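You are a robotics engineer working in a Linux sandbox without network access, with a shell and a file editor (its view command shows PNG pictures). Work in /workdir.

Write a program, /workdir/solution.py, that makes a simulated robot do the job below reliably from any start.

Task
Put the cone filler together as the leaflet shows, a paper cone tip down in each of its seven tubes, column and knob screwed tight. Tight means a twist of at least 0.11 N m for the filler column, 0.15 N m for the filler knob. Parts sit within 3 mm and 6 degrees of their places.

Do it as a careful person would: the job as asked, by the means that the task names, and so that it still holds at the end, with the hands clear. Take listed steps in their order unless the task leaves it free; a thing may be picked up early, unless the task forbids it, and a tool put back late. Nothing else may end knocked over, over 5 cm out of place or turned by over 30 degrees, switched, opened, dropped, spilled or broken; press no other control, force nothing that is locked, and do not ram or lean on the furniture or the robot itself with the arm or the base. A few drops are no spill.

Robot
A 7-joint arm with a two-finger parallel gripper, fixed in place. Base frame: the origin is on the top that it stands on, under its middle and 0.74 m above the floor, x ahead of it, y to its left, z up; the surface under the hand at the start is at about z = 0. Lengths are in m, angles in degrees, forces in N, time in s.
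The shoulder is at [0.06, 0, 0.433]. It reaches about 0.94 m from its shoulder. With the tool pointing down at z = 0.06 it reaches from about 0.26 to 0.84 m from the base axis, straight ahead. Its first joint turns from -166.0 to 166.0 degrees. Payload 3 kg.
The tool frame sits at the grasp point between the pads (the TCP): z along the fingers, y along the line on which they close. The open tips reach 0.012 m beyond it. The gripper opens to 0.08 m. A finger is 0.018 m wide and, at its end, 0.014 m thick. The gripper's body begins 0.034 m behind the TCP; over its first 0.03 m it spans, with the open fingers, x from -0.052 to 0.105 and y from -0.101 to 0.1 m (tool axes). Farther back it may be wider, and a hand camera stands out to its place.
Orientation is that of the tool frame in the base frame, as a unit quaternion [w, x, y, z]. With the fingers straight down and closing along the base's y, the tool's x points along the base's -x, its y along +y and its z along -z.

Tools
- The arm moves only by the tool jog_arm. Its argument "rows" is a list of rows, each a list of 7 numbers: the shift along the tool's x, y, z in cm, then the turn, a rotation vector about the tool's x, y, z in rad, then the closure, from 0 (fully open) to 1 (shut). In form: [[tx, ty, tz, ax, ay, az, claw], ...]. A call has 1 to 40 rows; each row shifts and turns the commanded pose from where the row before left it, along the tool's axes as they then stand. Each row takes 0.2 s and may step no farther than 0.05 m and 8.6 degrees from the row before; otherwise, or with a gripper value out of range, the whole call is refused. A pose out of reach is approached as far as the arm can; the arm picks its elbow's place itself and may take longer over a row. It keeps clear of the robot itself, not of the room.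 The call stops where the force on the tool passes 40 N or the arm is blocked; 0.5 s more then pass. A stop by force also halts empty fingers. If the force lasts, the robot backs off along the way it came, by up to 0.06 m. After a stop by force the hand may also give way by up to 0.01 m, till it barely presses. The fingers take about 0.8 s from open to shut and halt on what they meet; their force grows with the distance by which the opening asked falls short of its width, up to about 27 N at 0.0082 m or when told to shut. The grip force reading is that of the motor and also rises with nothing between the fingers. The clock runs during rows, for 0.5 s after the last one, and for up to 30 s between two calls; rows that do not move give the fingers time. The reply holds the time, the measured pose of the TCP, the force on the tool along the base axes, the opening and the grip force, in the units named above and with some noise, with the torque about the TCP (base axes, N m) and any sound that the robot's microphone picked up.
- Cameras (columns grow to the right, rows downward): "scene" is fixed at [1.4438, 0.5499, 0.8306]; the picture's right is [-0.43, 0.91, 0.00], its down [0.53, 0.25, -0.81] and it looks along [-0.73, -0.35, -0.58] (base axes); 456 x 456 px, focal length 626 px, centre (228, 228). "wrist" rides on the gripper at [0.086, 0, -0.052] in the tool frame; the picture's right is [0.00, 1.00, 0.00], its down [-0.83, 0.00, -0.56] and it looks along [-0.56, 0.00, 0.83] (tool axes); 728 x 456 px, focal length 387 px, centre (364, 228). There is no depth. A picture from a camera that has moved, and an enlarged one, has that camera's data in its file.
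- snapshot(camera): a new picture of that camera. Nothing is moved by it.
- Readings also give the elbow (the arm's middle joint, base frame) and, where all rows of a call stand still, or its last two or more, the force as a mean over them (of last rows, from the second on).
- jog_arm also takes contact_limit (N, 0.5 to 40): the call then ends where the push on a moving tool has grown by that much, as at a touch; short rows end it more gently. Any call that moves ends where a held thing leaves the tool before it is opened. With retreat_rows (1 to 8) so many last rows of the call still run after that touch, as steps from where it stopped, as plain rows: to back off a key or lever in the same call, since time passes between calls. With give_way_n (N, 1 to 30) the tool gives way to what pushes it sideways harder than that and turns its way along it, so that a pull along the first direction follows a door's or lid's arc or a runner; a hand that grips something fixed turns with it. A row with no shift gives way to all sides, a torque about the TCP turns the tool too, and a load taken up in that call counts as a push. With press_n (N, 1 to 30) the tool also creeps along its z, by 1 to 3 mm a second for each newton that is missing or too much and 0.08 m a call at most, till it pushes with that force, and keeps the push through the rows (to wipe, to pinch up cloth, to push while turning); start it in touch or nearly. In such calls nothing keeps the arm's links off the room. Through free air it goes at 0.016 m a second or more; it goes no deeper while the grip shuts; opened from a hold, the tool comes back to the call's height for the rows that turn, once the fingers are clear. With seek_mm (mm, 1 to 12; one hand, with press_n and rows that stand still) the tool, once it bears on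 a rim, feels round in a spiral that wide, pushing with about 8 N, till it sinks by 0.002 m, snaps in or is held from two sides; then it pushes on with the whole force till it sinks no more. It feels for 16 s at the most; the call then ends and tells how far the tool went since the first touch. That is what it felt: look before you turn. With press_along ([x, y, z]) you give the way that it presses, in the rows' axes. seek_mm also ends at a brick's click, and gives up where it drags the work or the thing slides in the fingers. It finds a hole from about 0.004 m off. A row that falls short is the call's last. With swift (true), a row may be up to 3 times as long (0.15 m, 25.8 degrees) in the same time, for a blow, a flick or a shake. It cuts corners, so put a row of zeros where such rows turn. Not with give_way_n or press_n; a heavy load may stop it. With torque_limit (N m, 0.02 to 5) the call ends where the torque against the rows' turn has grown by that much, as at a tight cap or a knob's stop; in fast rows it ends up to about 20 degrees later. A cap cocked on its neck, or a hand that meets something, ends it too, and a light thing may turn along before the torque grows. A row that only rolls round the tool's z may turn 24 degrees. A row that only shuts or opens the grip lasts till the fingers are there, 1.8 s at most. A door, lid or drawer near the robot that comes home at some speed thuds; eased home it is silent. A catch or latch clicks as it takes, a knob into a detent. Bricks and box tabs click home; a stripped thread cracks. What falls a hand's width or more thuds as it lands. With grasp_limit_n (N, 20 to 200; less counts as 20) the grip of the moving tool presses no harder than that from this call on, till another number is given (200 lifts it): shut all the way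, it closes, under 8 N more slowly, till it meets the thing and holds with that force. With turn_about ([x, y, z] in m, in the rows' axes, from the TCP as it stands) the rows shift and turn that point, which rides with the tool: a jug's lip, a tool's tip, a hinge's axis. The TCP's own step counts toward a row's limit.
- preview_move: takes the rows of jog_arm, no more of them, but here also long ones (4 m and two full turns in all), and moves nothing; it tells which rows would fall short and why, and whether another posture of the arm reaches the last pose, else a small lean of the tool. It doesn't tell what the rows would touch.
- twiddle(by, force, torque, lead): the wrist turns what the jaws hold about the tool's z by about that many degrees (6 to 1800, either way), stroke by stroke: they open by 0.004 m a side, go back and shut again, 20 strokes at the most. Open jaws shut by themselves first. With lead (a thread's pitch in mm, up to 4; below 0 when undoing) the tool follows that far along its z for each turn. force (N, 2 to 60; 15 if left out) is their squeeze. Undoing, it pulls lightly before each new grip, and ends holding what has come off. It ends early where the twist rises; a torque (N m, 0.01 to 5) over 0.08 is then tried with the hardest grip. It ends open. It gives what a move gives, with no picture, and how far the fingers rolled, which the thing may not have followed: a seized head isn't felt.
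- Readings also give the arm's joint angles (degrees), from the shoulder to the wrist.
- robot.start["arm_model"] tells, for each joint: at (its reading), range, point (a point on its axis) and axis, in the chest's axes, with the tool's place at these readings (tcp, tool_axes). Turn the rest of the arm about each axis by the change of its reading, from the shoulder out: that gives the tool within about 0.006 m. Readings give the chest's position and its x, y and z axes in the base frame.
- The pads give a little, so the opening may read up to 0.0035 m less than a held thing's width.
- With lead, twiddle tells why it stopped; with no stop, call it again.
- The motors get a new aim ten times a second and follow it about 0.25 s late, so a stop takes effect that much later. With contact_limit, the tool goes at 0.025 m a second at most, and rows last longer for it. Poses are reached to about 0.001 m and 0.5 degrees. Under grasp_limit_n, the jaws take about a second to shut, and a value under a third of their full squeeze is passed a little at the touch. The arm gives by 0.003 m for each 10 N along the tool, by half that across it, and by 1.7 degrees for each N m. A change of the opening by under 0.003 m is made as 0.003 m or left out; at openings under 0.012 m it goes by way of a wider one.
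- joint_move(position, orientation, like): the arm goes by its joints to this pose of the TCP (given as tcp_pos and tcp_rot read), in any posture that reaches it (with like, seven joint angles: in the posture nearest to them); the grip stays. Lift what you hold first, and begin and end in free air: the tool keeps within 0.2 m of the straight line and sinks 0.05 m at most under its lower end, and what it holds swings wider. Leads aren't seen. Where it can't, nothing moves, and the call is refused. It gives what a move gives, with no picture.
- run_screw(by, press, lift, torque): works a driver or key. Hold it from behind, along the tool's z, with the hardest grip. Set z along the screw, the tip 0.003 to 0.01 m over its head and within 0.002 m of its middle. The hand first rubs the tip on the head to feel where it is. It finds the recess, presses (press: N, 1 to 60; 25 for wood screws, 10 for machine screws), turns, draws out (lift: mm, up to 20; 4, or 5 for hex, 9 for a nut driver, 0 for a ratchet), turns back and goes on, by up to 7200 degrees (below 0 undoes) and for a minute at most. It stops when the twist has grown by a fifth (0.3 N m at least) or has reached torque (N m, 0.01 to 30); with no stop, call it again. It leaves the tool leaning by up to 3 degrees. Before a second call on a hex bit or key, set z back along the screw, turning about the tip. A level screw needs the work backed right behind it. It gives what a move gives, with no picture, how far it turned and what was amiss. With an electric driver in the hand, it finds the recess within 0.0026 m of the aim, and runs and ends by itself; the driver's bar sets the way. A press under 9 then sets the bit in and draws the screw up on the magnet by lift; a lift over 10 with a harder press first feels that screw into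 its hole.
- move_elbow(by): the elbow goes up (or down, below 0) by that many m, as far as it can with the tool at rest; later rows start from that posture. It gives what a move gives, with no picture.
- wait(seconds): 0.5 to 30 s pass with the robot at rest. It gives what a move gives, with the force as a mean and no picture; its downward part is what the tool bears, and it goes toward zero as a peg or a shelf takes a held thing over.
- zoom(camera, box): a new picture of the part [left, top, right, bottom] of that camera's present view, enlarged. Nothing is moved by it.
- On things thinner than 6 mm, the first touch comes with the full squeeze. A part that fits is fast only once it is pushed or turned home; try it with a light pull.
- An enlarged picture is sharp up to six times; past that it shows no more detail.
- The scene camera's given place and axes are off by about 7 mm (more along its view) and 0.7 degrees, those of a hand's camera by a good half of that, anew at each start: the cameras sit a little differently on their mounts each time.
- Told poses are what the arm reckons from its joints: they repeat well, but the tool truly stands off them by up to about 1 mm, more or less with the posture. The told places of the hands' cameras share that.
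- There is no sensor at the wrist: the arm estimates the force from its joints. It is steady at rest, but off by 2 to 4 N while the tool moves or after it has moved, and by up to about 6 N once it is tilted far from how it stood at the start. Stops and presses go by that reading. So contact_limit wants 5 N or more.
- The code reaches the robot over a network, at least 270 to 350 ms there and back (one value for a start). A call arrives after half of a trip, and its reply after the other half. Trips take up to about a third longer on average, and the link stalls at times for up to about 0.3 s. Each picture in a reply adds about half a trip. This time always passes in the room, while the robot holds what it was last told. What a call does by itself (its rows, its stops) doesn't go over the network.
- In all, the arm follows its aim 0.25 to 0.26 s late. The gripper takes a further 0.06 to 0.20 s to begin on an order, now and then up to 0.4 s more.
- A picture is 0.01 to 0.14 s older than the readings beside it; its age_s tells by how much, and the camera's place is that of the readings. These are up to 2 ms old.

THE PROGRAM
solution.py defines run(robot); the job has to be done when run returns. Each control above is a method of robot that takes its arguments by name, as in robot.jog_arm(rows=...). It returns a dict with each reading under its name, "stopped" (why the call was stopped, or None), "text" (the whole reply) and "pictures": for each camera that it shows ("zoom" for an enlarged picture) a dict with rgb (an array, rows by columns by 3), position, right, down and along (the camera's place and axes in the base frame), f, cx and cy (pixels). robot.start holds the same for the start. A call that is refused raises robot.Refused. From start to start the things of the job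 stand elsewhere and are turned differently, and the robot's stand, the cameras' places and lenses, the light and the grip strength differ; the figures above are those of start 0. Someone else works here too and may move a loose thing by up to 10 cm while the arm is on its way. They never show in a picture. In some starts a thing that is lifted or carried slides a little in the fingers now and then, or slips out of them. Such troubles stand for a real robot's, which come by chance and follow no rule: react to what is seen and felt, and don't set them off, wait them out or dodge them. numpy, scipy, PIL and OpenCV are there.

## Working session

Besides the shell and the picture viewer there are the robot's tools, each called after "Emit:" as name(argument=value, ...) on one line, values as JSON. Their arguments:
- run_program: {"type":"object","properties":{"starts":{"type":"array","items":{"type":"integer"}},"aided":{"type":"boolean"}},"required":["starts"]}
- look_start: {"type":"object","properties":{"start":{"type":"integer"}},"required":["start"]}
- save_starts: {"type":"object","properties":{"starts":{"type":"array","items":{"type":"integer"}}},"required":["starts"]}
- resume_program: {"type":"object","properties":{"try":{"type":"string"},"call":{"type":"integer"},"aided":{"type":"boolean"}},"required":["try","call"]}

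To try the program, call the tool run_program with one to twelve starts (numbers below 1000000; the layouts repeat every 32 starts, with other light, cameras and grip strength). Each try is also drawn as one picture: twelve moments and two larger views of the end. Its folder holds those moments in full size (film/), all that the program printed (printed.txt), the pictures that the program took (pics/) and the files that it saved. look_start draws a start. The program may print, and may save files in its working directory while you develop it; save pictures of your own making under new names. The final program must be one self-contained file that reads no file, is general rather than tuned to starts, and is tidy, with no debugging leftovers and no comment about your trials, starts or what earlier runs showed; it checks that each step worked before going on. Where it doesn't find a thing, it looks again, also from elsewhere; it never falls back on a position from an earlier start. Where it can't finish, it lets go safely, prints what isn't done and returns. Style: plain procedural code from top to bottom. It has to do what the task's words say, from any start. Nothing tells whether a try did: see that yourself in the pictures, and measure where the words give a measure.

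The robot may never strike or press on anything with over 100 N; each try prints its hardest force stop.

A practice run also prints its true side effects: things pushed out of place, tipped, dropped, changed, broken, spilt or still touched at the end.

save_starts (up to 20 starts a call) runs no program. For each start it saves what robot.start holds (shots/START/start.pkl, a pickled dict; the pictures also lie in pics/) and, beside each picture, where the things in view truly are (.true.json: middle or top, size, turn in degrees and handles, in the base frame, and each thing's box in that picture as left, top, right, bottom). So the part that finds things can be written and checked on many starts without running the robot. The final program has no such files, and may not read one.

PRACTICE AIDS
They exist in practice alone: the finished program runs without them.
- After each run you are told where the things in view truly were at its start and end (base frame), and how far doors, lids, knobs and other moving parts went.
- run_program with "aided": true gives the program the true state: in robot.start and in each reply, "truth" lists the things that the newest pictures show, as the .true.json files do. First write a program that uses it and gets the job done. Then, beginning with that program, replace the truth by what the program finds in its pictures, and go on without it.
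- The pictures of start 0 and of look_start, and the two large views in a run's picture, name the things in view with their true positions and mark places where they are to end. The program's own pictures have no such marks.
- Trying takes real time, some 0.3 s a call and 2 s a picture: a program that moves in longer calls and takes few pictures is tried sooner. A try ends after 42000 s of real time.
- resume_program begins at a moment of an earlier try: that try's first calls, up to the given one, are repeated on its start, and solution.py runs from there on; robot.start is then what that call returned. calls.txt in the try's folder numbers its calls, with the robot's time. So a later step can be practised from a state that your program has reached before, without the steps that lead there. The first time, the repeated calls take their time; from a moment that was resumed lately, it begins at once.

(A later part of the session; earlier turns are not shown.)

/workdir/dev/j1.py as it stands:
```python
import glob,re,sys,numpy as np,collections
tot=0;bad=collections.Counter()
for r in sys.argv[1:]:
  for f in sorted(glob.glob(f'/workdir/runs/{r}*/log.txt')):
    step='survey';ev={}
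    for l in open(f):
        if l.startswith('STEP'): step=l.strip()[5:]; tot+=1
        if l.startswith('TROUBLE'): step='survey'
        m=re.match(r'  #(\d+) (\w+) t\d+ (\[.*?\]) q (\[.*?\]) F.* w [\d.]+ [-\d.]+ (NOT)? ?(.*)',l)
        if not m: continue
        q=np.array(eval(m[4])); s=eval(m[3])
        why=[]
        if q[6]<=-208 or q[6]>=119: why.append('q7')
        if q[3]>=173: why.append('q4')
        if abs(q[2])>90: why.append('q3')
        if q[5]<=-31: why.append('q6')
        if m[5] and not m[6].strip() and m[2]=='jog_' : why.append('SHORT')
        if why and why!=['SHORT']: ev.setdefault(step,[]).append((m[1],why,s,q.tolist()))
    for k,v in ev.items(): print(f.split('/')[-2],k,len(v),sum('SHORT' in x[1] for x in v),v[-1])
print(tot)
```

Emit:
run_program(starts=[143,70,164,139,141,106,34,37,41,47,168,99], aided=true)

```text
start 143: the program ran to its end; ended at 1108 s after 485 calls; force stops 0; side effects: none; picture: runs/057_start143/film.png
truly, at the start (base frame, m): filler base middle [0.479, 0.09, 0.017], turned -160.0 degrees; guide disc middle [0.67, -0.017, 0.011], turned 106.0 degrees; cone tube middle [0.831, 0.218, 0.059], turned 173.0 degrees; paper cone middle [0.31, 0.188, 0.061], turned -163.0 degrees; cone tube middle [0.789, 0.224, 0.059], turned 173.0 degrees; paper cone middle [0.269, 0.176, 0.061], turned -163.0 degrees; cone tube middle [0.748, 0.229, 0.059], turned 173.0 degrees; paper cone middle [0.229, 0.163, 0.061], turned -163.0 degrees; cone tube middle [0.706, 0.234, 0.059], turned 173.0 degrees; paper cone middle [0.189, 0.151, 0.061], turned -163.0 degrees; cone tube middle [0.804, 0.171, 0.059], turned 173.0 degrees; paper cone middle [0.304, 0.134, 0.061], turned -163.0 degrees; cone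 tube middle [0.762, 0.177, 0.059], turned 173.0 degrees; paper cone middle [0.264, 0.122, 0.061], turned -163.0 degrees; cone tube middle [0.721, 0.182, 0.059], turned 173.0 degrees; paper cone middle [0.224, 0.109, 0.061], turned -163.0 degrees
truly, at the end (base frame, m): filler base middle [0.479, 0.09, 0.017], turned -160.0 degrees; guide disc middle [0.479, 0.089, 0.073], turned 97.0 degrees; cone tube middle [0.519, 0.076, 0.063], turned -99.0 degrees; paper cone middle [0.514, 0.114, 0.069], turned 177.0 degrees; cone tube middle [0.493, 0.049, 0.063], turned -30.0 degrees; paper cone middle [0.448, 0.119, 0.069], turned -137.0 degrees; cone tube middle [0.436, 0.084, 0.063], turned 46.0 degrees; paper cone middle [0.455, 0.053, 0.069], turned 105.0 degrees; cone tube middle [0.482, 0.132, 0.063], turned -70.0 degrees; paper cone middle [0.492, 0.048, 0.069], turned 138.0 degrees; cone tube middle [0.456, 0.053, 0.063], turned 180.0 degrees; paper cone middle [0.482, 0.132, 0.069], turned -149.0 degrees; cone tube middle [0.447, 0.119, 0.063], turned -124.0 degrees; paper cone middle [0.437, 0.084, 0.069], turned -62.0 degrees; cone tube middle [0.515, 0.113, 0.063], turned -104.0 degrees; paper cone middle [0.518, 0.077, 0.069], turned -174.0 degrees
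The cone filler is put together.

start 70: the program ran to its end; ended at 1201 s after 530 calls; force stops 0; side effects: none; picture: runs/057_start70/film.png
truly, at the start (base frame, m): filler base middle [0.428, -0.12, 0.017], turned -94.0 degrees; guide disc middle [0.213, -0.06, 0.011], turned 157.0 degrees; cone tube middle [0.157, -0.231, 0.059], turned -32.0 degrees; paper cone middle [0.67, -0.23, 0.061], turned 2.0 degrees; cone tube middle [0.193, -0.253, 0.059], turned -32.0 degrees; paper cone middle [0.712, -0.229, 0.061], turned 2.0 degrees; cone tube middle [0.228, -0.275, 0.059], turned -32.0 degrees; paper cone middle [0.754, -0.228, 0.061], turned 2.0 degrees; cone tube middle [0.264, -0.297, 0.059], turned -32.0 degrees; paper cone middle [0.796, -0.226, 0.061], turned 2.0 degrees; cone tube middle [0.201, -0.199, 0.059], turned -32.0 degrees; paper cone middle [0.69, -0.179, 0.061], turned 2.0 degrees; cone tube middle [0.237, -0.221, 0.059], turned -32.0 degrees; paper cone middle [0.732, -0.178, 0.061], turned 2.0 degrees; cone tube middle [0.273, -0.243, 0.059], turned -32.0 degrees; paper cone middle [0.774, -0.177, 0.061], turned 2.0 degrees
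truly, at the end (base frame, m): filler base middle [0.428, -0.12, 0.017], turned -94.0 degrees; guide disc middle [0.428, -0.12, 0.073], turned 109.0 degrees; cone tube middle [0.451, -0.156, 0.063], turned 39.0 degrees; paper cone middle [0.458, -0.091, 0.069], turned -32.0 degrees; cone tube middle [0.388, -0.135, 0.063], turned -63.0 degrees; paper cone middle [0.391, -0.097, 0.069], turned -42.0 degrees; cone tube middle [0.392, -0.098, 0.063], turned -138.0 degrees; paper cone middle [0.414, -0.16, 0.069], turned -88.0 degrees; cone tube middle [0.459, -0.09, 0.063], turned 33.0 degrees; paper cone middle [0.471, -0.126, 0.069], turned -12.0 degrees; cone tube middle [0.471, -0.125, 0.063], turned -54.0 degrees; paper cone middle [0.423, -0.078, 0.069], turned -22.0 degrees; cone tube middle [0.415, -0.161, 0.063], turned -39.0 degrees; paper cone middle [0.387, -0.133, 0.069], turned 63.0 degrees; paper cone middle [0.451, -0.156, 0.069], turned 52.0 degrees; filling dish middle [0.428, -0.121, 0.129], turned 53.0 degrees
Setback: the dish slipped out of the fingers
The cone filler is put together.

start 164: the program ran to its end; ended at 1303 s after 576 calls; force stops 0; side effects: none; picture: runs/057_start164/film.png
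truly, at the start (base frame, m): filler base middle [0.275, 0.399, 0.017], turned 137.0 degrees; guide disc middle [0.487, 0.457, 0.011], turned 31.0 degrees; cone tube middle [0.434, 0.642, 0.059], turned -145.0 degrees; paper cone middle [0.089, 0.34, 0.061], turned -155.0 degrees; cone tube middle [0.4, 0.618, 0.059], turned -145.0 degrees; paper cone middle [0.051, 0.322, 0.061], turned -155.0 degrees; cone tube middle [0.365, 0.594, 0.059], turned -145.0 degrees; paper cone middle [0.013, 0.304, 0.061], turned -155.0 degrees; cone tube middle [0.331, 0.57, 0.059], turned -145.0 degrees; paper cone middle [-0.025, 0.286, 0.061], turned -155.0 degrees; cone tube middle [0.445, 0.589, 0.059], turned -145.0 degrees; paper cone middle [0.092, 0.286, 0.061], turned -155.0 degrees; cone tube middle [0.411, 0.565, 0.059], turned -145.0 degrees; paper cone middle [0.054, 0.268, 0.061], turned -155.0 degrees; cone tube middle [0.376, 0.541, 0.059], turned -145.0 degrees; paper cone middle [0.016, 0.25, 0.061], turned -155.0 degrees
truly, at the end (base frame, m): filler base middle [0.275, 0.399, 0.017], turned 137.0 degrees; guide disc middle [0.275, 0.399, 0.073], turned -18.0 degrees; cone tube middle [0.312, 0.377, 0.063], turned 20.0 degrees; paper cone middle [0.314, 0.414, 0.069], turned -150.0 degrees; cone tube middle [0.281, 0.357, 0.063], turned 153.0 degrees; paper cone middle [0.289, 0.439, 0.069], turned -147.0 degrees; paper cone middle [0.252, 0.435, 0.069], turned -157.0 degrees; cone tube middle [0.288, 0.44, 0.063], turned -76.0 degrees; paper cone middle [0.233, 0.404, 0.069], turned -144.0 degrees; paper cone middle [0.245, 0.37, 0.069], turned 19.0 degrees; cone tube middle [0.251, 0.434, 0.063], turned 102.0 degrees; paper cone middle [0.28, 0.357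, 0.069], turned 134.0 degrees; cone tube middle [0.315, 0.414, 0.063], turned -98.0 degrees; paper cone middle [0.312, 0.377, 0.069], turned 134.0 degrees; filling dish middle [0.275, 0.399, 0.129], turned -21.0 degrees; filler knob middle [0.275, 0.399, 0.155], turned -38.0 degrees
Setback: the disc is not where it was
Setback: the disc slipped out of the fingers
The cone filler is put together.

start 139: the program ran to its end; ended at 1084 s after 489 calls; force stops 0; side effects: none; picture: runs/057_start139/film.png
truly, at the start (base frame, m): filler base middle [0.028, -0.448, 0.017], turned 82.0 degrees; guide disc middle [-0.027, -0.682, 0.011], turned 88.0 degrees; cone tube middle [0.226, -0.729, 0.059], turned 108.0 degrees; paper cone middle [0.257, -0.333, 0.061], turned 81.0 degrees; cone tube middle [0.213, -0.69, 0.059], turned 108.0 degrees; paper cone middle [0.264, -0.291, 0.061], turned 81.0 degrees; cone tube middle [0.2, -0.65, 0.059], turned 108.0 degrees; paper cone middle [0.27, -0.25, 0.061], turned 81.0 degrees; cone tube middle [0.186, -0.61, 0.059], turned 108.0 degrees; paper cone middle [0.277, -0.208, 0.061], turned 81.0 degrees; cone tube middle [0.172, -0.725, 0.059], turned 108.0 degrees; paper cone middle [0.211, -0.304, 0.061], turned 81.0 degrees; cone tube middle [0.159, -0.685, 0.059], turned 108.0 degrees; paper cone middle [0.218, -0.263, 0.061], turned 81.0 degrees; cone tube middle [0.146, -0.645, 0.059], turned 108.0 degrees; paper cone middle [0.224, -0.221, 0.061], turned 81.0 degrees
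truly, at the end (base frame, m): filler base middle [0.028, -0.448, 0.017], turned 82.0 degrees; guide disc middle [0.028, -0.447, 0.073], turned 132.0 degrees; cone tube middle [0.064, -0.471, 0.063], turned 0.0 degrees; paper cone middle [0.069, -0.435, 0.069], turned 90.0 degrees; cone tube middle [-0.003, -0.477, 0.063], turned -76.0 degrees; paper cone middle [0.045, -0.407, 0.069], turned 40.0 degrees; cone tube middle [0.006, -0.41, 0.063], turned -162.0 degrees; paper cone middle [-0.014, -0.44, 0.069], turned -4.0 degrees; cone tube middle [0.069, -0.434, 0.063], turned -9.0 degrees; paper cone middle [0.029, -0.491, 0.069], turned 41.0 degrees; cone tube middle [0.031, -0.49, 0.063], turned -133.0 degrees; paper cone middle [0.008, -0.408, 0.069], turned 150.0 degrees; cone tube middle [-0.014, -0.441, 0.063], turned 12.0 degrees; paper cone middle [-0.003, -0.475, 0.069], turned 44.0 degrees; cone tube middle [0.044, -0.407, 0.063], turned -117.0 degrees; paper cone middle [0.062, -0.471, 0.069], turned 47.0 degrees
The cone filler is put together.

start 141: the program ran to its end; ended at 1477 s after 866 calls; force stops 0; side effects: none; picture: runs/057_start141/film.png
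truly, at the start (base frame, m): filler base middle [0.507, 0.032, 0.017], turned 21.0 degrees; guide disc middle [0.701, -0.01, 0.011], turned 113.0 degrees; cone tube middle [0.852, 0.16, 0.059], turned 178.0 degrees; paper cone middle [0.322, 0.203, 0.061], turned 157.0 degrees; cone tube middle [0.81, 0.162, 0.059], turned 178.0 degrees; paper cone middle [0.284, 0.219, 0.061], turned 157.0 degrees; cone tube middle [0.768, 0.163, 0.059], turned 178.0 degrees; paper cone middle [0.245, 0.236, 0.061], turned 157.0 degrees; cone tube middle [0.726, 0.165, 0.059], turned 178.0 degrees; paper cone middle [0.206, 0.252, 0.061], turned 157.0 degrees; cone tube middle [0.829, 0.111, 0.059], turned 178.0 degrees; paper cone middle [0.283, 0.165, 0.061], turned 157.0 degrees; cone tube middle [0.787, 0.112, 0.059], turned 178.0 degrees; paper cone middle [0.244, 0.181, 0.061], turned 157.0 degrees; cone tube middle [0.745, 0.114, 0.059], turned 178.0 degrees; paper cone middle [0.206, 0.198, 0.061], turned 157.0 degrees
truly, at the end (base frame, m): filler base middle [0.507, 0.032, 0.017], turned 21.0 degrees; guide disc middle [0.507, 0.032, 0.073], turned 72.0 degrees; cone tube middle [0.538, 0.003, 0.063], turned 10.0 degrees; paper cone middle [0.549, 0.039, 0.069], turned 160.0 degrees; cone tube middle [0.472, 0.008, 0.063], turned -72.0 degrees; paper cone middle [0.529, 0.07, 0.069], turned 136.0 degrees; cone tube middle [0.492, 0.072, 0.063], turned 176.0 degrees; paper cone middle [0.492, 0.072, 0.069], turned -173.0 degrees; cone tube middle [0.55, 0.038, 0.063], turned -154.0 degrees; paper cone middle [0.465, 0.045, 0.069], turned 104.0 degrees; cone tube middle [0.503, -0.011, 0.063], turned -131.0 degrees; paper cone middle [0.472, 0.009, 0.069], turned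 73.0 degrees; cone tube middle [0.467, 0.046, 0.063], turned -16.0 degrees; paper cone middle [0.503, -0.01, 0.069], turned 123.0 degrees; cone tube middle [0.53, 0.069, 0.063], turned -110.0 degrees; paper cone middle [0.538, 0.003, 0.069], turned 104.0 degrees
Setback: the dish is not where it was
Setback: the dish is out of reach
Setback: no dish was found
Setback: the dish is out of reach
Setback: the dish is out of reach
Setback: no dish was found
Not done: dish, knob

start 106: the program ran to its end; ended at 1097 s after 485 calls; force stops 0; side effects: none; picture: runs/057_start106/film.png
truly, at the start (base frame, m): filler base middle [0.526, 0.047, 0.017], turned 174.0 degrees; guide disc middle [0.818, 0.015, 0.011], turned -109.0 degrees; cone tube middle [0.816, 0.21, 0.059], turned -175.0 degrees; paper cone middle [0.299, 0.222, 0.061], turned -168.0 degrees; cone tube middle [0.774, 0.207, 0.059], turned -175.0 degrees; paper cone middle [0.258, 0.213, 0.061], turned -168.0 degrees; cone tube middle [0.732, 0.203, 0.059], turned -175.0 degrees; paper cone middle [0.217, 0.205, 0.061], turned -168.0 degrees; cone tube middle [0.69, 0.2, 0.059], turned -175.0 degrees; paper cone middle [0.176, 0.196, 0.061], turned -168.0 degrees; cone tube middle [0.799, 0.158, 0.059], turned -175.0 degrees; paper cone middle [0.289, 0.169, 0.061], turned -168.0 degrees; cone tube middle [0.757, 0.155, 0.059], turned -175.0 degrees; paper cone middle [0.248, 0.16, 0.061], turned -168.0 degrees; cone tube middle [0.715, 0.151, 0.059], turned -175.0 degrees; paper cone middle [0.207, 0.151, 0.061], turned -168.0 degrees
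truly, at the end (base frame, m): filler base middle [0.526, 0.048, 0.017], turned 174.0 degrees; guide disc middle [0.525, 0.047, 0.073], turned -84.0 degrees; cone tube middle [0.556, 0.017, 0.063], turned 14.0 degrees; paper cone middle [0.568, 0.052, 0.069], turned 152.0 degrees; cone tube middle [0.489, 0.024, 0.063], turned -92.0 degrees; paper cone middle [0.549, 0.084, 0.069], turned -174.0 degrees; cone tube middle [0.511, 0.088, 0.063], turned 167.0 degrees; paper cone middle [0.485, 0.062, 0.069], turned -127.0 degrees; cone tube middle [0.568, 0.052, 0.063], turned -151.0 degrees; paper cone middle [0.519, 0.006, 0.069], turned 126.0 degrees; cone tube middle [0.521, 0.005, 0.063], turned -151.0 degrees; paper cone middle [0.511, 0.089, 0.069], turned -147.0 degrees; cone tube middle [0.485, 0.061, 0.063], turned -12.0 degrees; paper cone middle [0.489, 0.024, 0.069], turned 71.0 degrees; cone tube middle [0.548, 0.084, 0.063], turned -107.0 degrees; paper cone middle [0.555, 0.018, 0.069], turned 147.0 degrees
The cone filler is put together.

start 34: the program ran to its end; ended at 1086 s after 488 calls; force stops 0; side effects: none; picture: runs/057_start34/film.png
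truly, at the start (base frame, m): filler base middle [0.267, -0.371, 0.017], turned -137.0 degrees; guide disc middle [0.455, -0.541, 0.011], turned -10.0 degrees; cone tube middle [0.581, -0.422, 0.059], turned 127.0 degrees; paper cone middle [0.328, -0.144, 0.061], turned 121.0 degrees; cone tube middle [0.556, -0.388, 0.059], turned 127.0 degrees; paper cone middle [0.306, -0.108, 0.061], turned 121.0 degrees; cone tube middle [0.531, -0.355, 0.059], turned 127.0 degrees; paper cone middle [0.284, -0.072, 0.061], turned 121.0 degrees; cone tube middle [0.505, -0.321, 0.059], turned 127.0 degrees; paper cone middle [0.262, -0.036, 0.061], turned 121.0 degrees; cone tube middle [0.529, -0.435, 0.059], turned 127.0 degrees; paper cone middle [0.274, -0.152, 0.061], turned 121.0 degrees; cone tube middle [0.503, -0.402, 0.059], turned 127.0 degrees; paper cone middle [0.252, -0.116, 0.061], turned 121.0 degrees; cone tube middle [0.478, -0.368, 0.059], turned 127.0 degrees; paper cone middle [0.231, -0.08, 0.061], turned 121.0 degrees
truly, at the end (base frame, m): filler base middle [0.266, -0.371, 0.017], turned -137.0 degrees; guide disc middle [0.266, -0.371, 0.073], turned 16.0 degrees; cone tube middle [0.295, -0.403, 0.063], turned 117.0 degrees; paper cone middle [0.309, -0.37, 0.069], turned 113.0 degrees; cone tube middle [0.229, -0.392, 0.063], turned 99.0 degrees; paper cone middle [0.292, -0.337, 0.069], turned 133.0 degrees; cone tube middle [0.254, -0.33, 0.063], turned 177.0 degrees; paper cone middle [0.226, -0.353, 0.069], turned 10.0 degrees; cone tube middle [0.309, -0.368, 0.063], turned -168.0 degrees; paper cone middle [0.258, -0.413, 0.069], turned 46.0 degrees; cone tube middle [0.26, -0.414, 0.063], turned -161.0 degrees; paper cone middle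 [0.255, -0.329, 0.069], turned 130.0 degrees; cone tube middle [0.226, -0.355, 0.063], turned 8.0 degrees; paper cone middle [0.228, -0.391, 0.069], turned 76.0 degrees; cone tube middle [0.29, -0.336, 0.063], turned -102.0 degrees; paper cone middle [0.293, -0.404, 0.069], turned 95.0 degrees
The cone filler is put together.

start 37: the program ran to its end; ended at 1421 s after 644 calls; force stops 0; side effects: none; picture: runs/057_start37/film.png
truly, at the start (base frame, m): filler base middle [0.471, 0.069, 0.017], turned 179.0 degrees; guide disc middle [0.793, -0.047, 0.011], turned 83.0 degrees; cone tube middle [0.824, 0.188, 0.059], turned 167.0 degrees; paper cone middle [0.306, 0.196, 0.061], turned 171.0 degrees; cone tube middle [0.783, 0.197, 0.059], turned 167.0 degrees; paper cone middle [0.264, 0.203, 0.061], turned 171.0 degrees; cone tube middle [0.742, 0.207, 0.059], turned 167.0 degrees; paper cone middle [0.223, 0.209, 0.061], turned 171.0 degrees; cone tube middle [0.701, 0.216, 0.059], turned 167.0 degrees; paper cone middle [0.181, 0.216, 0.061], turned 171.0 degrees; cone tube middle [0.793, 0.144, 0.059], turned 167.0 degrees; paper cone middle [0.278, 0.15, 0.061], turned 171.0 degrees; cone tube middle [0.752, 0.153, 0.059], turned 167.0 degrees; paper cone middle [0.236, 0.157, 0.061], turned 171.0 degrees; cone tube middle [0.711, 0.162, 0.059], turned 167.0 degrees; paper cone middle [0.195, 0.163, 0.061], turned 171.0 degrees
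truly, at the end (base frame, m): filler base middle [0.471, 0.068, 0.017], turned 179.0 degrees; guide disc middle [0.471, 0.069, 0.073], turned 76.0 degrees; cone tube middle [0.504, 0.041, 0.063], turned 5.0 degrees; paper cone middle [0.513, 0.077, 0.069], turned -177.0 degrees; cone tube middle [0.47, 0.026, 0.063], turned -71.0 degrees; paper cone middle [0.492, 0.107, 0.069], turned 150.0 degrees; cone tube middle [0.429, 0.079, 0.063], turned 6.0 degrees; paper cone middle [0.454, 0.109, 0.069], turned -176.0 degrees; paper cone middle [0.503, 0.04, 0.069], turned -80.0 degrees; cone tube middle [0.437, 0.043, 0.063], turned 174.0 degrees; paper cone middle [0.43, 0.08, 0.069], turned -116.0 degrees; cone tube middle [0.453, 0.108, 0.063], turned 26.0 degrees; paper cone middle [0.437, 0.042, 0.069], turned 119.0 degrees; cone tube middle [0.513, 0.077, 0.063], turned -125.0 degrees; paper cone middle [0.471, 0.026, 0.069], turned 102.0 degrees; filling dish middle [0.471, 0.068, 0.129], turned 78.0 degrees
Setback: the filler is not where it was
Setback: the filler is not where it was
Setback: the filler is not where it was
Setback: the cone does not seem to sit right
The cone filler is put together.

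start 41: the program ran to its end; ended at 1084 s after 491 calls; force stops 0; side effects: none; picture: runs/057_start41/film.png
truly, at the start (base frame, m): filler base middle [0.5, -0.032, 0.017], turned 84.0 degrees; guide disc middle [0.772, -0.064, 0.011], turned 76.0 degrees; cone tube middle [0.784, 0.107, 0.059], turned 168.0 degrees; paper cone middle [0.34, 0.147, 0.061], turned 167.0 degrees; cone tube middle [0.743, 0.116, 0.059], turned 168.0 degrees; paper cone middle [0.299, 0.156, 0.061], turned 167.0 degrees; cone tube middle [0.702, 0.125, 0.059], turned 168.0 degrees; paper cone middle [0.258, 0.166, 0.061], turned 167.0 degrees; cone tube middle [0.661, 0.134, 0.059], turned 168.0 degrees; paper cone middle [0.217, 0.175, 0.061], turned 167.0 degrees; cone tube middle [0.753, 0.063, 0.059], turned 168.0 degrees; paper cone middle [0.308, 0.103, 0.061], turned 167.0 degrees; cone tube middle [0.712, 0.071, 0.059], turned 168.0 degrees; paper cone middle [0.267, 0.112, 0.061], turned 167.0 degrees; cone tube middle [0.671, 0.08, 0.059], turned 168.0 degrees; paper cone middle [0.226, 0.122, 0.061], turned 167.0 degrees
truly, at the end (base frame, m): filler base middle [0.5, -0.032, 0.017], turned 84.0 degrees; guide disc middle [0.5, -0.032, 0.073], turned -21.0 degrees; cone tube middle [0.536, -0.055, 0.063], turned 20.0 degrees; paper cone middle [0.541, -0.017, 0.069], turned 146.0 degrees; cone tube middle [0.47, -0.061, 0.063], turned 122.0 degrees; paper cone middle [0.515, 0.009, 0.069], turned 141.0 degrees; paper cone middle [0.458, -0.026, 0.069], turned -119.0 degrees; cone tube middle [0.541, -0.018, 0.063], turned -148.0 degrees; paper cone middle [0.504, -0.074, 0.069], turned 105.0 degrees; cone tube middle [0.504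, -0.074, 0.063], turned -126.0 degrees; paper cone middle [0.477, 0.005, 0.069], turned -143.0 degrees; cone tube middle [0.458, -0.026, 0.063], turned -156.0 degrees; paper cone middle [0.47, -0.06, 0.069], turned 81.0 degrees; cone tube middle [0.515, 0.008, 0.063], turned 88.0 degrees; paper cone middle [0.536, -0.054, 0.069], turned 130.0 degrees; filling dish middle [0.5, -0.032, 0.129], turned 129.0 degrees
The cone filler is put together.

start 47: the program ran to its end; ended at 1238 s after 558 calls; force stops 0; side effects: none; picture: runs/057_start47/film.png
truly, at the start (base frame, m): filler base middle [0.479, 0.09, 0.017], turned -160.0 degrees; guide disc middle [0.67, -0.017, 0.011], turned 106.0 degrees; cone tube middle [0.831, 0.218, 0.059], turned 173.0 degrees; paper cone middle [0.31, 0.188, 0.061], turned -163.0 degrees; cone tube middle [0.789, 0.224, 0.059], turned 173.0 degrees; paper cone middle [0.269, 0.176, 0.061], turned -163.0 degrees; cone tube middle [0.748, 0.229, 0.059], turned 173.0 degrees; paper cone middle [0.229, 0.163, 0.061], turned -163.0 degrees; cone tube middle [0.706, 0.234, 0.059], turned 173.0 degrees; paper cone middle [0.189, 0.151, 0.061], turned -163.0 degrees; cone tube middle [0.804, 0.171, 0.059], turned 173.0 degrees; paper cone middle [0.304, 0.134, 0.061], turned -163.0 degrees; cone tube middle [0.762, 0.177, 0.059], turned 173.0 degrees; paper cone middle [0.264, 0.122, 0.061], turned -163.0 degrees; cone tube middle [0.721, 0.182, 0.059], turned 173.0 degrees; paper cone middle [0.224, 0.109, 0.061], turned -163.0 degrees
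truly, at the end (base frame, m): filler base middle [0.479, 0.09, 0.017], turned -160.0 degrees; guide disc middle [0.478, 0.09, 0.073], turned 97.0 degrees; cone tube middle [0.519, 0.076, 0.063], turned -109.0 degrees; paper cone middle [0.514, 0.114, 0.069], turned 175.0 degrees; cone tube middle [0.456, 0.053, 0.063], turned -65.0 degrees; paper cone middle [0.447, 0.121, 0.069], turned -132.0 degrees; cone tube middle [0.435, 0.084, 0.063], turned 59.0 degrees; paper cone middle [0.456, 0.054, 0.069], turned 103.0 degrees; cone tube middle [0.482, 0.132, 0.063], turned -82.0 degrees; paper cone middle [0.52, 0.075, 0.069], turned 179.0 degrees; cone tube middle [0.493, 0.049, 0.063], turned -125.0 degrees; paper cone middle [0.482, 0.132, 0.069], turned -149.0 degrees; cone tube middle [0.447, 0.12, 0.063], turned -124.0 degrees; paper cone middle [0.435, 0.085, 0.069], turned -64.0 degrees; cone tube middle [0.514, 0.113, 0.063], turned 81.0 degrees; paper cone middle [0.492, 0.047, 0.069], turned -174.0 degrees
Setback: the filler is not where it was
Setback: the dish slipped out of the fingers
The cone filler is put together.

start 168: the program ran to its end; ended at 1257 s after 562 calls; force stops 0; side effects: none; picture: runs/057_start168/film.png
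truly, at the start (base frame, m): filler base middle [0.09, -0.528, 0.017], turned -69.0 degrees; guide disc middle [0.025, -0.762, 0.011], turned -12.0 degrees; cone tube middle [0.193, -0.829, 0.059], turned 78.0 degrees; paper cone middle [0.201, -0.327, 0.061], turned 99.0 degrees; cone tube middle [0.202, -0.788, 0.059], turned 78.0 degrees; paper cone middle [0.194, -0.285, 0.061], turned 99.0 degrees; cone tube middle [0.211, -0.747, 0.059], turned 78.0 degrees; paper cone middle [0.188, -0.244, 0.061], turned 99.0 degrees; cone tube middle [0.22, -0.706, 0.059], turned 78.0 degrees; paper cone middle [0.182, -0.202, 0.061], turned 99.0 degrees; cone tube middle [0.149, -0.798, 0.059], turned 78.0 degrees; paper cone middle [0.148, -0.314, 0.061], turned 99.0 degrees; cone tube middle [0.158, -0.757, 0.059], turned 78.0 degrees; paper cone middle [0.142, -0.272, 0.061], turned 99.0 degrees; cone tube middle [0.167, -0.716, 0.059], turned 78.0 degrees; paper cone middle [0.135, -0.231, 0.061], turned 99.0 degrees
truly, at the end (base frame, m): filler base middle [0.09, -0.528, 0.017], turned -69.0 degrees; guide disc middle [0.09, -0.528, 0.073], turned -70.0 degrees; cone tube middle [0.127, -0.55, 0.063], turned -118.0 degrees; paper cone middle [0.13, -0.513, 0.069], turned 121.0 degrees; cone tube middle [0.061, -0.559, 0.063], turned -66.0 degrees; paper cone middle [0.067, -0.492, 0.069], turned -19.0 degrees; cone tube middle [0.066, -0.492, 0.063], turned -174.0 degrees; paper cone middle [0.061, -0.559, 0.069], turned 72.0 degrees; cone tube middle [0.103, -0.487, 0.063], turned -96.0 degrees; paper cone middle [0.128, -0.55, 0.069], turned 71.0 degrees; cone tube middle [0.096, -0.57, 0.063], turned -129.0 degrees; paper cone middle [0.103, -0.486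, 0.069], turned 138.0 degrees; cone tube middle [0.047, -0.524, 0.063], turned -161.0 degrees; paper cone middle [0.048, -0.523, 0.069], turned 78.0 degrees; cone tube middle [0.13, -0.513, 0.063], turned 53.0 degrees; paper cone middle [0.096, -0.569, 0.069], turned 107.0 degrees
Setback: the tube slipped out of the fingers
Setback: the dish is not where it was
The cone filler is put together.

start 99: the program ran to its end; ended at 1149 s after 492 calls; force stops 0; side effects: none; picture: runs/057_start99/film.png
truly, at the start (base frame, m): filler base middle [0.451, -0.028, 0.017], turned 56.0 degrees; guide disc middle [0.235, 0.085, 0.011], turned -85.0 degrees; cone tube middle [0.177, -0.152, 0.059], turned 27.0 degrees; paper cone middle [0.661, -0.146, 0.061], turned 3.0 degrees; cone tube middle [0.215, -0.132, 0.059], turned 27.0 degrees; paper cone middle [0.703, -0.144, 0.061], turned 3.0 degrees; cone tube middle [0.252, -0.113, 0.059], turned 27.0 degrees; paper cone middle [0.745, -0.142, 0.061], turned 3.0 degrees; cone tube middle [0.289, -0.094, 0.059], turned 27.0 degrees; paper cone middle [0.787, -0.139, 0.061], turned 3.0 degrees; cone tube middle [0.173, -0.097, 0.059], turned 27.0 degrees; paper cone middle [0.679, -0.095, 0.061], turned 3.0 degrees; cone tube middle [0.21, -0.078, 0.059], turned 27.0 degrees; paper cone middle [0.721, -0.093, 0.061], turned 3.0 degrees; cone tube middle [0.248, -0.059, 0.059], turned 27.0 degrees; paper cone middle [0.763, -0.091, 0.061], turned 3.0 degrees
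truly, at the end (base frame, m): filler base middle [0.451, -0.028, 0.017], turned 56.0 degrees; guide disc middle [0.45, -0.028, 0.073], turned -100.0 degrees; cone tube middle [0.435, -0.068, 0.063], turned -3.0 degrees; paper cone middle [0.483, 0.001, 0.069], turned -17.0 degrees; cone tube middle [0.415, -0.003, 0.063], turned 116.0 degrees; paper cone middle [0.415, -0.002, 0.069], turned -23.0 degrees; paper cone middle [0.434, -0.067, 0.069], turned -79.0 degrees; cone tube middle [0.482, 0.001, 0.063], turned 57.0 degrees; paper cone middle [0.494, -0.036, 0.069], turned -23.0 degrees; cone tube middle [0.493, -0.034, 0.063], turned 111.0 degrees; paper cone middle [0.448, 0.015, 0.069], turned -10.0 degrees; cone tube middle [0.472, -0.065, 0.063], turned 9.0 degrees; paper cone middle [0.409, -0.039, 0.069], turned 67.0 degrees; cone tube middle [0.41, -0.04, 0.063], turned -57.0 degrees; paper cone middle [0.47, -0.066, 0.069], turned 42.0 degrees; filling dish middle [0.45, -0.027, 0.129], turned 56.0 degrees
The cone filler is put together.
```

```bash
cd /workdir; grep -n -E "^(STEP|TROUBLE|grips|dish|sight dish|way|MARK trouble)" runs/057_start141/log.txt | awk '/STEP dish/{f=1} f' | cut -c1-200 | head -70; python3 dev/j1.py 057 | tail -30
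```

```text
740:STEP dish None
741:grips [(11.0, [-6.0, 21.0]), (11.0, [6.0, 21.0]), (11.0, [-6.0, 28.0])]
743:way 19.8 0.287 57.1
747:sight dish 0.89 [0.2, 1.6, 0.0] [291.7, 25.0, 0.0]
750:sight dish 0.02 [0.0, -0.0, -0.0] [291.7, 25.0, 0.0]
751:TROUBLE the dish is not where it was
752:MARK trouble420 420 cpu 68
754:way 17.3 0.475 14.5
761:way 23.8 0.49 494.2
764:way 15.9 0.49 487.3
768:way 3.8 0.489 487.3
771:way 2.3 0.481 129.3
774:way 33.7 0.287 122.1
777:way 5.1 0.287 127.6
782:dish [0.8, 0.23, 0.2, 0.19, 0.15, 0.13, 0.13] [[200.1, 46.0, 0.0]]
784:way 11.7 0.287 99.9
787:way 9.7 0.202 145.2
792:STEP dish None
793:grips [(30.2, [6.0, 35.0]), (37.0, [186.0, -7.0]), (37.4, [174.0, -14.0])]
795:way 62.9 0.202 2.5
801:way 53.1 0.2 2.5
809:way 147.9 0.2 5.1
824:way 152.9 0.245 21.4
838:way 106.4 0.2 23.5
843:way 103.0 0.2 23.5
849:way 100.6 0.2 26.3
857:way 104.4 0.2 26.3
865:way 135.6 0.2 12.6
877:way 118.8 0.2 12.6
889:way 82.5 0.2 15.5
900:way 108.8 0.2 15.5
916:TROUBLE the dish is out of reach
917:MARK trouble508 508 cpu 80
919:way 37.3 0.475 59.5
924:way 19.5 0.49 494.2
927:way 18.3 0.49 487.3
931:way 1.8 0.489 487.3
934:way 1.4 0.481 129.3
937:way 32.9 0.287 122.1
940:way 5.1 0.287 127.6
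945:dish [0.46, 0.16, 0.15, 0.15, 0.13, 0.12, 0.07] [[200.2, 46.0, 0.0]]
947:way 14.4 0.287 98.4
950:way 9.4 0.202 145.3
955:STEP dish None
956:TROUBLE no dish was found
957:MARK trouble531 531 cpu 85
959:way 21.5 0.475 145.3
963:way 8.4 0.49 494.2
966:way 29.5 0.49 487.3
970:way 2.1 0.489 487.3
973:way 1.6 0.481 129.8
976:way 27.0 0.287 122.1
979:way 5.5 0.287 127.1
984:dish [0.67, 0.21, 0.19, 0.18, 0.12, 0.1, 0.07] [[200.8, 46.0, 0.0]]
986:way 9.0 0.287 99.7
989:way 9.8 0.202 145.1
994:STEP dish None
995:grips [(28.5, [6.0, 35.0]), (35.8, [186.0, -7.0]), (37.1, [174.0, -7.0])]
997:way 61.3 0.202 2.8
1003:way 51.3 0.2 2.8
1011:way 149.2 0.2 5.6
1024:way 151.2 0.2 22.0
1030:way 142.8 0.2 13.2
1044:way 119.9 0.2 13.2
1056:way 86.8 0.2 24.2
1069:way 101.2 0.2 24.2
1075:way 100.5 0.2 27.0
1083:way 104.8 0.2 27.0
1089:way 106.8 0.2 16.2
1104:way 106.3 0.2 16.2
057_start141 dish None 61 10 ('701', ['q4'], [276.8, 70.8, 126.5, -197.9, -14.1], [9, 8, 13, 173, 39, 12, -178])
057_start141 survey 3 0 ('702', ['q4'], [276.4, 71.0, 126.4, -197.8, -14.1], [10, 8, 13, 174, 38, 12, -178])
057_start143 cone 3 6 0 ('345', ['q3'], [438.5, 83.4, 186.8, -239.4, 34.8], [-80, -29, 106, 159, -33, 13, -60])
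057_start143 cone 4 1 0 ('347', ['q3'], [438.6, 83.3, 186.6, -239.4, 34.9], [-81, -29, 106, 159, -33, 13, -60])
057_start47 cone 3 6 0 ('351', ['q3'], [435.1, 84.5, 188.4, -239.7, 35.3], [-79, -29, 106, 159, -34, 14, -59])
057_start47 cone 4 1 0 ('353', ['q3'], [435.2, 84.3, 188.3, -239.6, 35.4], [-79, -29, 106, 159, -33, 14, -59])
057_start99 tube 2 11 0 ('176', ['q3'], [416.3, -3.2, 165.7, 71.2, 41.2], [-102, -31, 121, 150, -9, 39, -45])
057_start99 tube 3 10 0 ('199', ['q3'], [410.2, -39.6, 164.9, -90.4, 48.9], [90, -34, -121, 152, 22, 38, 41])
057_start99 tube 4 1 0 ('201', ['q3'], [410.2, -39.6, 164.7, -90.5, 49.0], [90, -34, -121, 152, 22, 38, 41])
230
```

```bash
cd /workdir && for s in 37 47; do echo == $s; grep -n -B7 "TROUBLE" runs/057_start$s/log.txt | cut -c1-200; done
```

```text
== 37
638-  #369 join t744 [437.0, 41.3, 267.0, -65.7, 49.1] q [9, 6, -20, 142, 42, 73, 27] F [-0.4, 0.7, 0.4] M [-0.03, -0.15, -0.05] w 0.0104 19.3  
639-  #370 jog_ t746 [436.4, 42.3, 226.8, -65.5, 49.1] q [5, 12, -15, 141, 45, 69, 22] F [-0.4, 1.1, 1.1] M [-0.2, -0.27, -0.03] w 0.0104 19.0  
640-lowered [-0.3, 0.7, -0.4]
641-  look 79
642-  true paper cone [0.7, 0.3, 1.0] tilt 0 
643-held cone 1 score 0.48 moved [-0.2, 0.1, 0.9] turned [-0.   0.2  0. ] offset [-69.4, 0.1, 61.7] 
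644-mouth tube 0.4 [1.7, 3.2, 0.0] -11.7
645:TROUBLE the filler is not where it was
--
724-  #404 join t812 [436.4, 41.3, 268.2, -77.6, 48.8] q [-69, 3, 58, 147, 47, 64, 33] F [-0.5, 2.0, 1.9] M [-0.29, -0.1, 0.03] w 0.0104 19.4  
725-  #405 jog_ t814 [436.5, 42.1, 227.9, -77.5, 48.7] q [-66, 14, 55, 148, 42, 55, 34] F [1.0, 0.6, 1.9] M [-0.2, -0.1, 0.07] w 0.0104 19.3  
726-lowered [-0.5, 0.3, -0.0]
727-  look 91
728-  true paper cone [0.6, -0.2, -0.1] tilt 1 
729-held cone 1 score 0.44 moved [0.3, -0.1, 0.7] turned [0.  0.4 0.1] offset [-69.1, -0.0, 62.4] 
730-mouth tube 0.38 [2.5, 3.4, 0.0] -11.7
731:TROUBLE the filler is not where it was
--
825-  #454 join t917 [436.2, 42.2, 266.4, -65.6, 49.2] q [-41, 6, 31, 142, 38, 70, 30] F [-0.8, 1.4, 1.6] M [-0.28, -0.18, -0.09] w 0.0107 18.1  
826-  #455 jog_ t919 [436.6, 43.3, 227.8, -65.4, 49.1] q [-40, 13, 30, 142, 37, 64, 28] F [-0.6, 0.9, 1.3] M [-0.26, -0.17, 0.01] w 0.0107 19.2  
827-lowered [0.1, 0.8, 0.8]
828-  look 108
829-  true paper cone [1.3, -0.1, 0.4] tilt 0 
830-held cone 1 score 0.55 moved [0.0, -0.1, 0.7] turned [0.2 0.3 0.2] offset [-69.7, -0.1, 60.7] 
831-mouth tube 0.44 [0.3, 3.8, 0.0] -11.7
832:TROUBLE the filler is not where it was
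--
1006-lowered [-0.2, 0.7, 0.8]
1007-  #545 jog_ t1091 [514.9, 38.7, 139.9, -186.5, -58.4] q [2, 48, 0, 96, 7, 94, -175] F [-1.4, 1.6, 3.3] M [-0.01, -0.48, 0.09] w 0.01 18.5  
1008-lowered [-0.6, -1.1, 0.0]
1009-  #546 jog_ t1092 [515.1, 39.0, 140.2, -186.5, -58.3] q [2, 48, 0, 96, 7, 94, -175] F [-1.4, 1.8, 3.0] M [-0.01, -0.47, 0.07] w 0.02 0.0  
1010-  #547 jog_ t1094 [515.5, 38.8, 190.6, -186.5, -58.3] q [3, 42, -1, 98, 8, 98, -175] F [-0.5, 0.5, 1.1] M [-0.02, -0.27, -0.06] w 0.02 0.1  
1011-  look 131
1012-SEATED cone 0.52 [3.1, -0.1, 0.3] -11.7
1013:TROUBLE the cone does not seem to sit right
== 47
676-  #385 join t773 [494.1, 48.9, 266.8, -17.6, 49.2] q [0, 23, 0, 113, 14, 91, 12] F [0.4, -2.6, 0.0] M [0.1, 0.19, -0.29] w 0.011 20.0  
677-  #386 jog_ t776 [494.9, 48.8, 226.8, -17.6, 49.2] q [0, 28, 0, 114, 14, 87, 11] F [0.3, -0.7, 0.2] M [0.02, 0.05, -0.1] w 0.011 19.9  
678-lowered [0.6, -0.0, -0.5]
679-  look 85
680-  true paper cone [0.3, -0.4, 0.3] tilt 0 
681-held cone 1 score 0.58 moved [-0.2, -0.9, 0.9] turned [0.4 0.4 0.5] offset [-69.7, -0.9, 61.7] 
682-mouth tube 0.44 [-3.4, -1.8, 0.0] 17.9
683:TROUBLE the filler is not where it was
--
849-  #461 jog_ t922 [266.0, -56.7, 27.6, -15.4, 28.1] q [-15, 35, 0, 159, 1, 14, -1] F [0.2, -0.6, 1.0] M [-0.04, 0.0, -0.13] w 0.045 0.1  
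850-  #462 jog_ t924 [266.0, -56.7, 27.6, -15.3, 28.1] q [-15, 35, 0, 159, 1, 14, -1] F [0.4, -1.0, 1.6] M [-0.17, -0.02, -0.14] w 0.0288 32.9  
851-  #463 jog_ t925 [265.4, -56.5, 63.1, -15.4, 28.1] q [-15, 26, 0, 163, 1, 19, -1] F [0.1, -0.3, -1.4] M [-0.05, 0.12, -0.04] w 0.0288 33.1  
852-ends [(2.8, [1.0, 28.0]), (3.2, [53.0, 28.0]), (4.1, [310.0, 28.0])]
853-way 10.1 0.213 17.3
854-  TEXT joint_move heard: thud | stopped: the held thing left the tool; the commanded pose is now the measured one
855-  #464 LOST t927 [266.6, -57.1, 144.8] 0.0 the held thing left the tool; the commanded pose is now the measured one
856:TROUBLE the dish slipped out of the fingers
```

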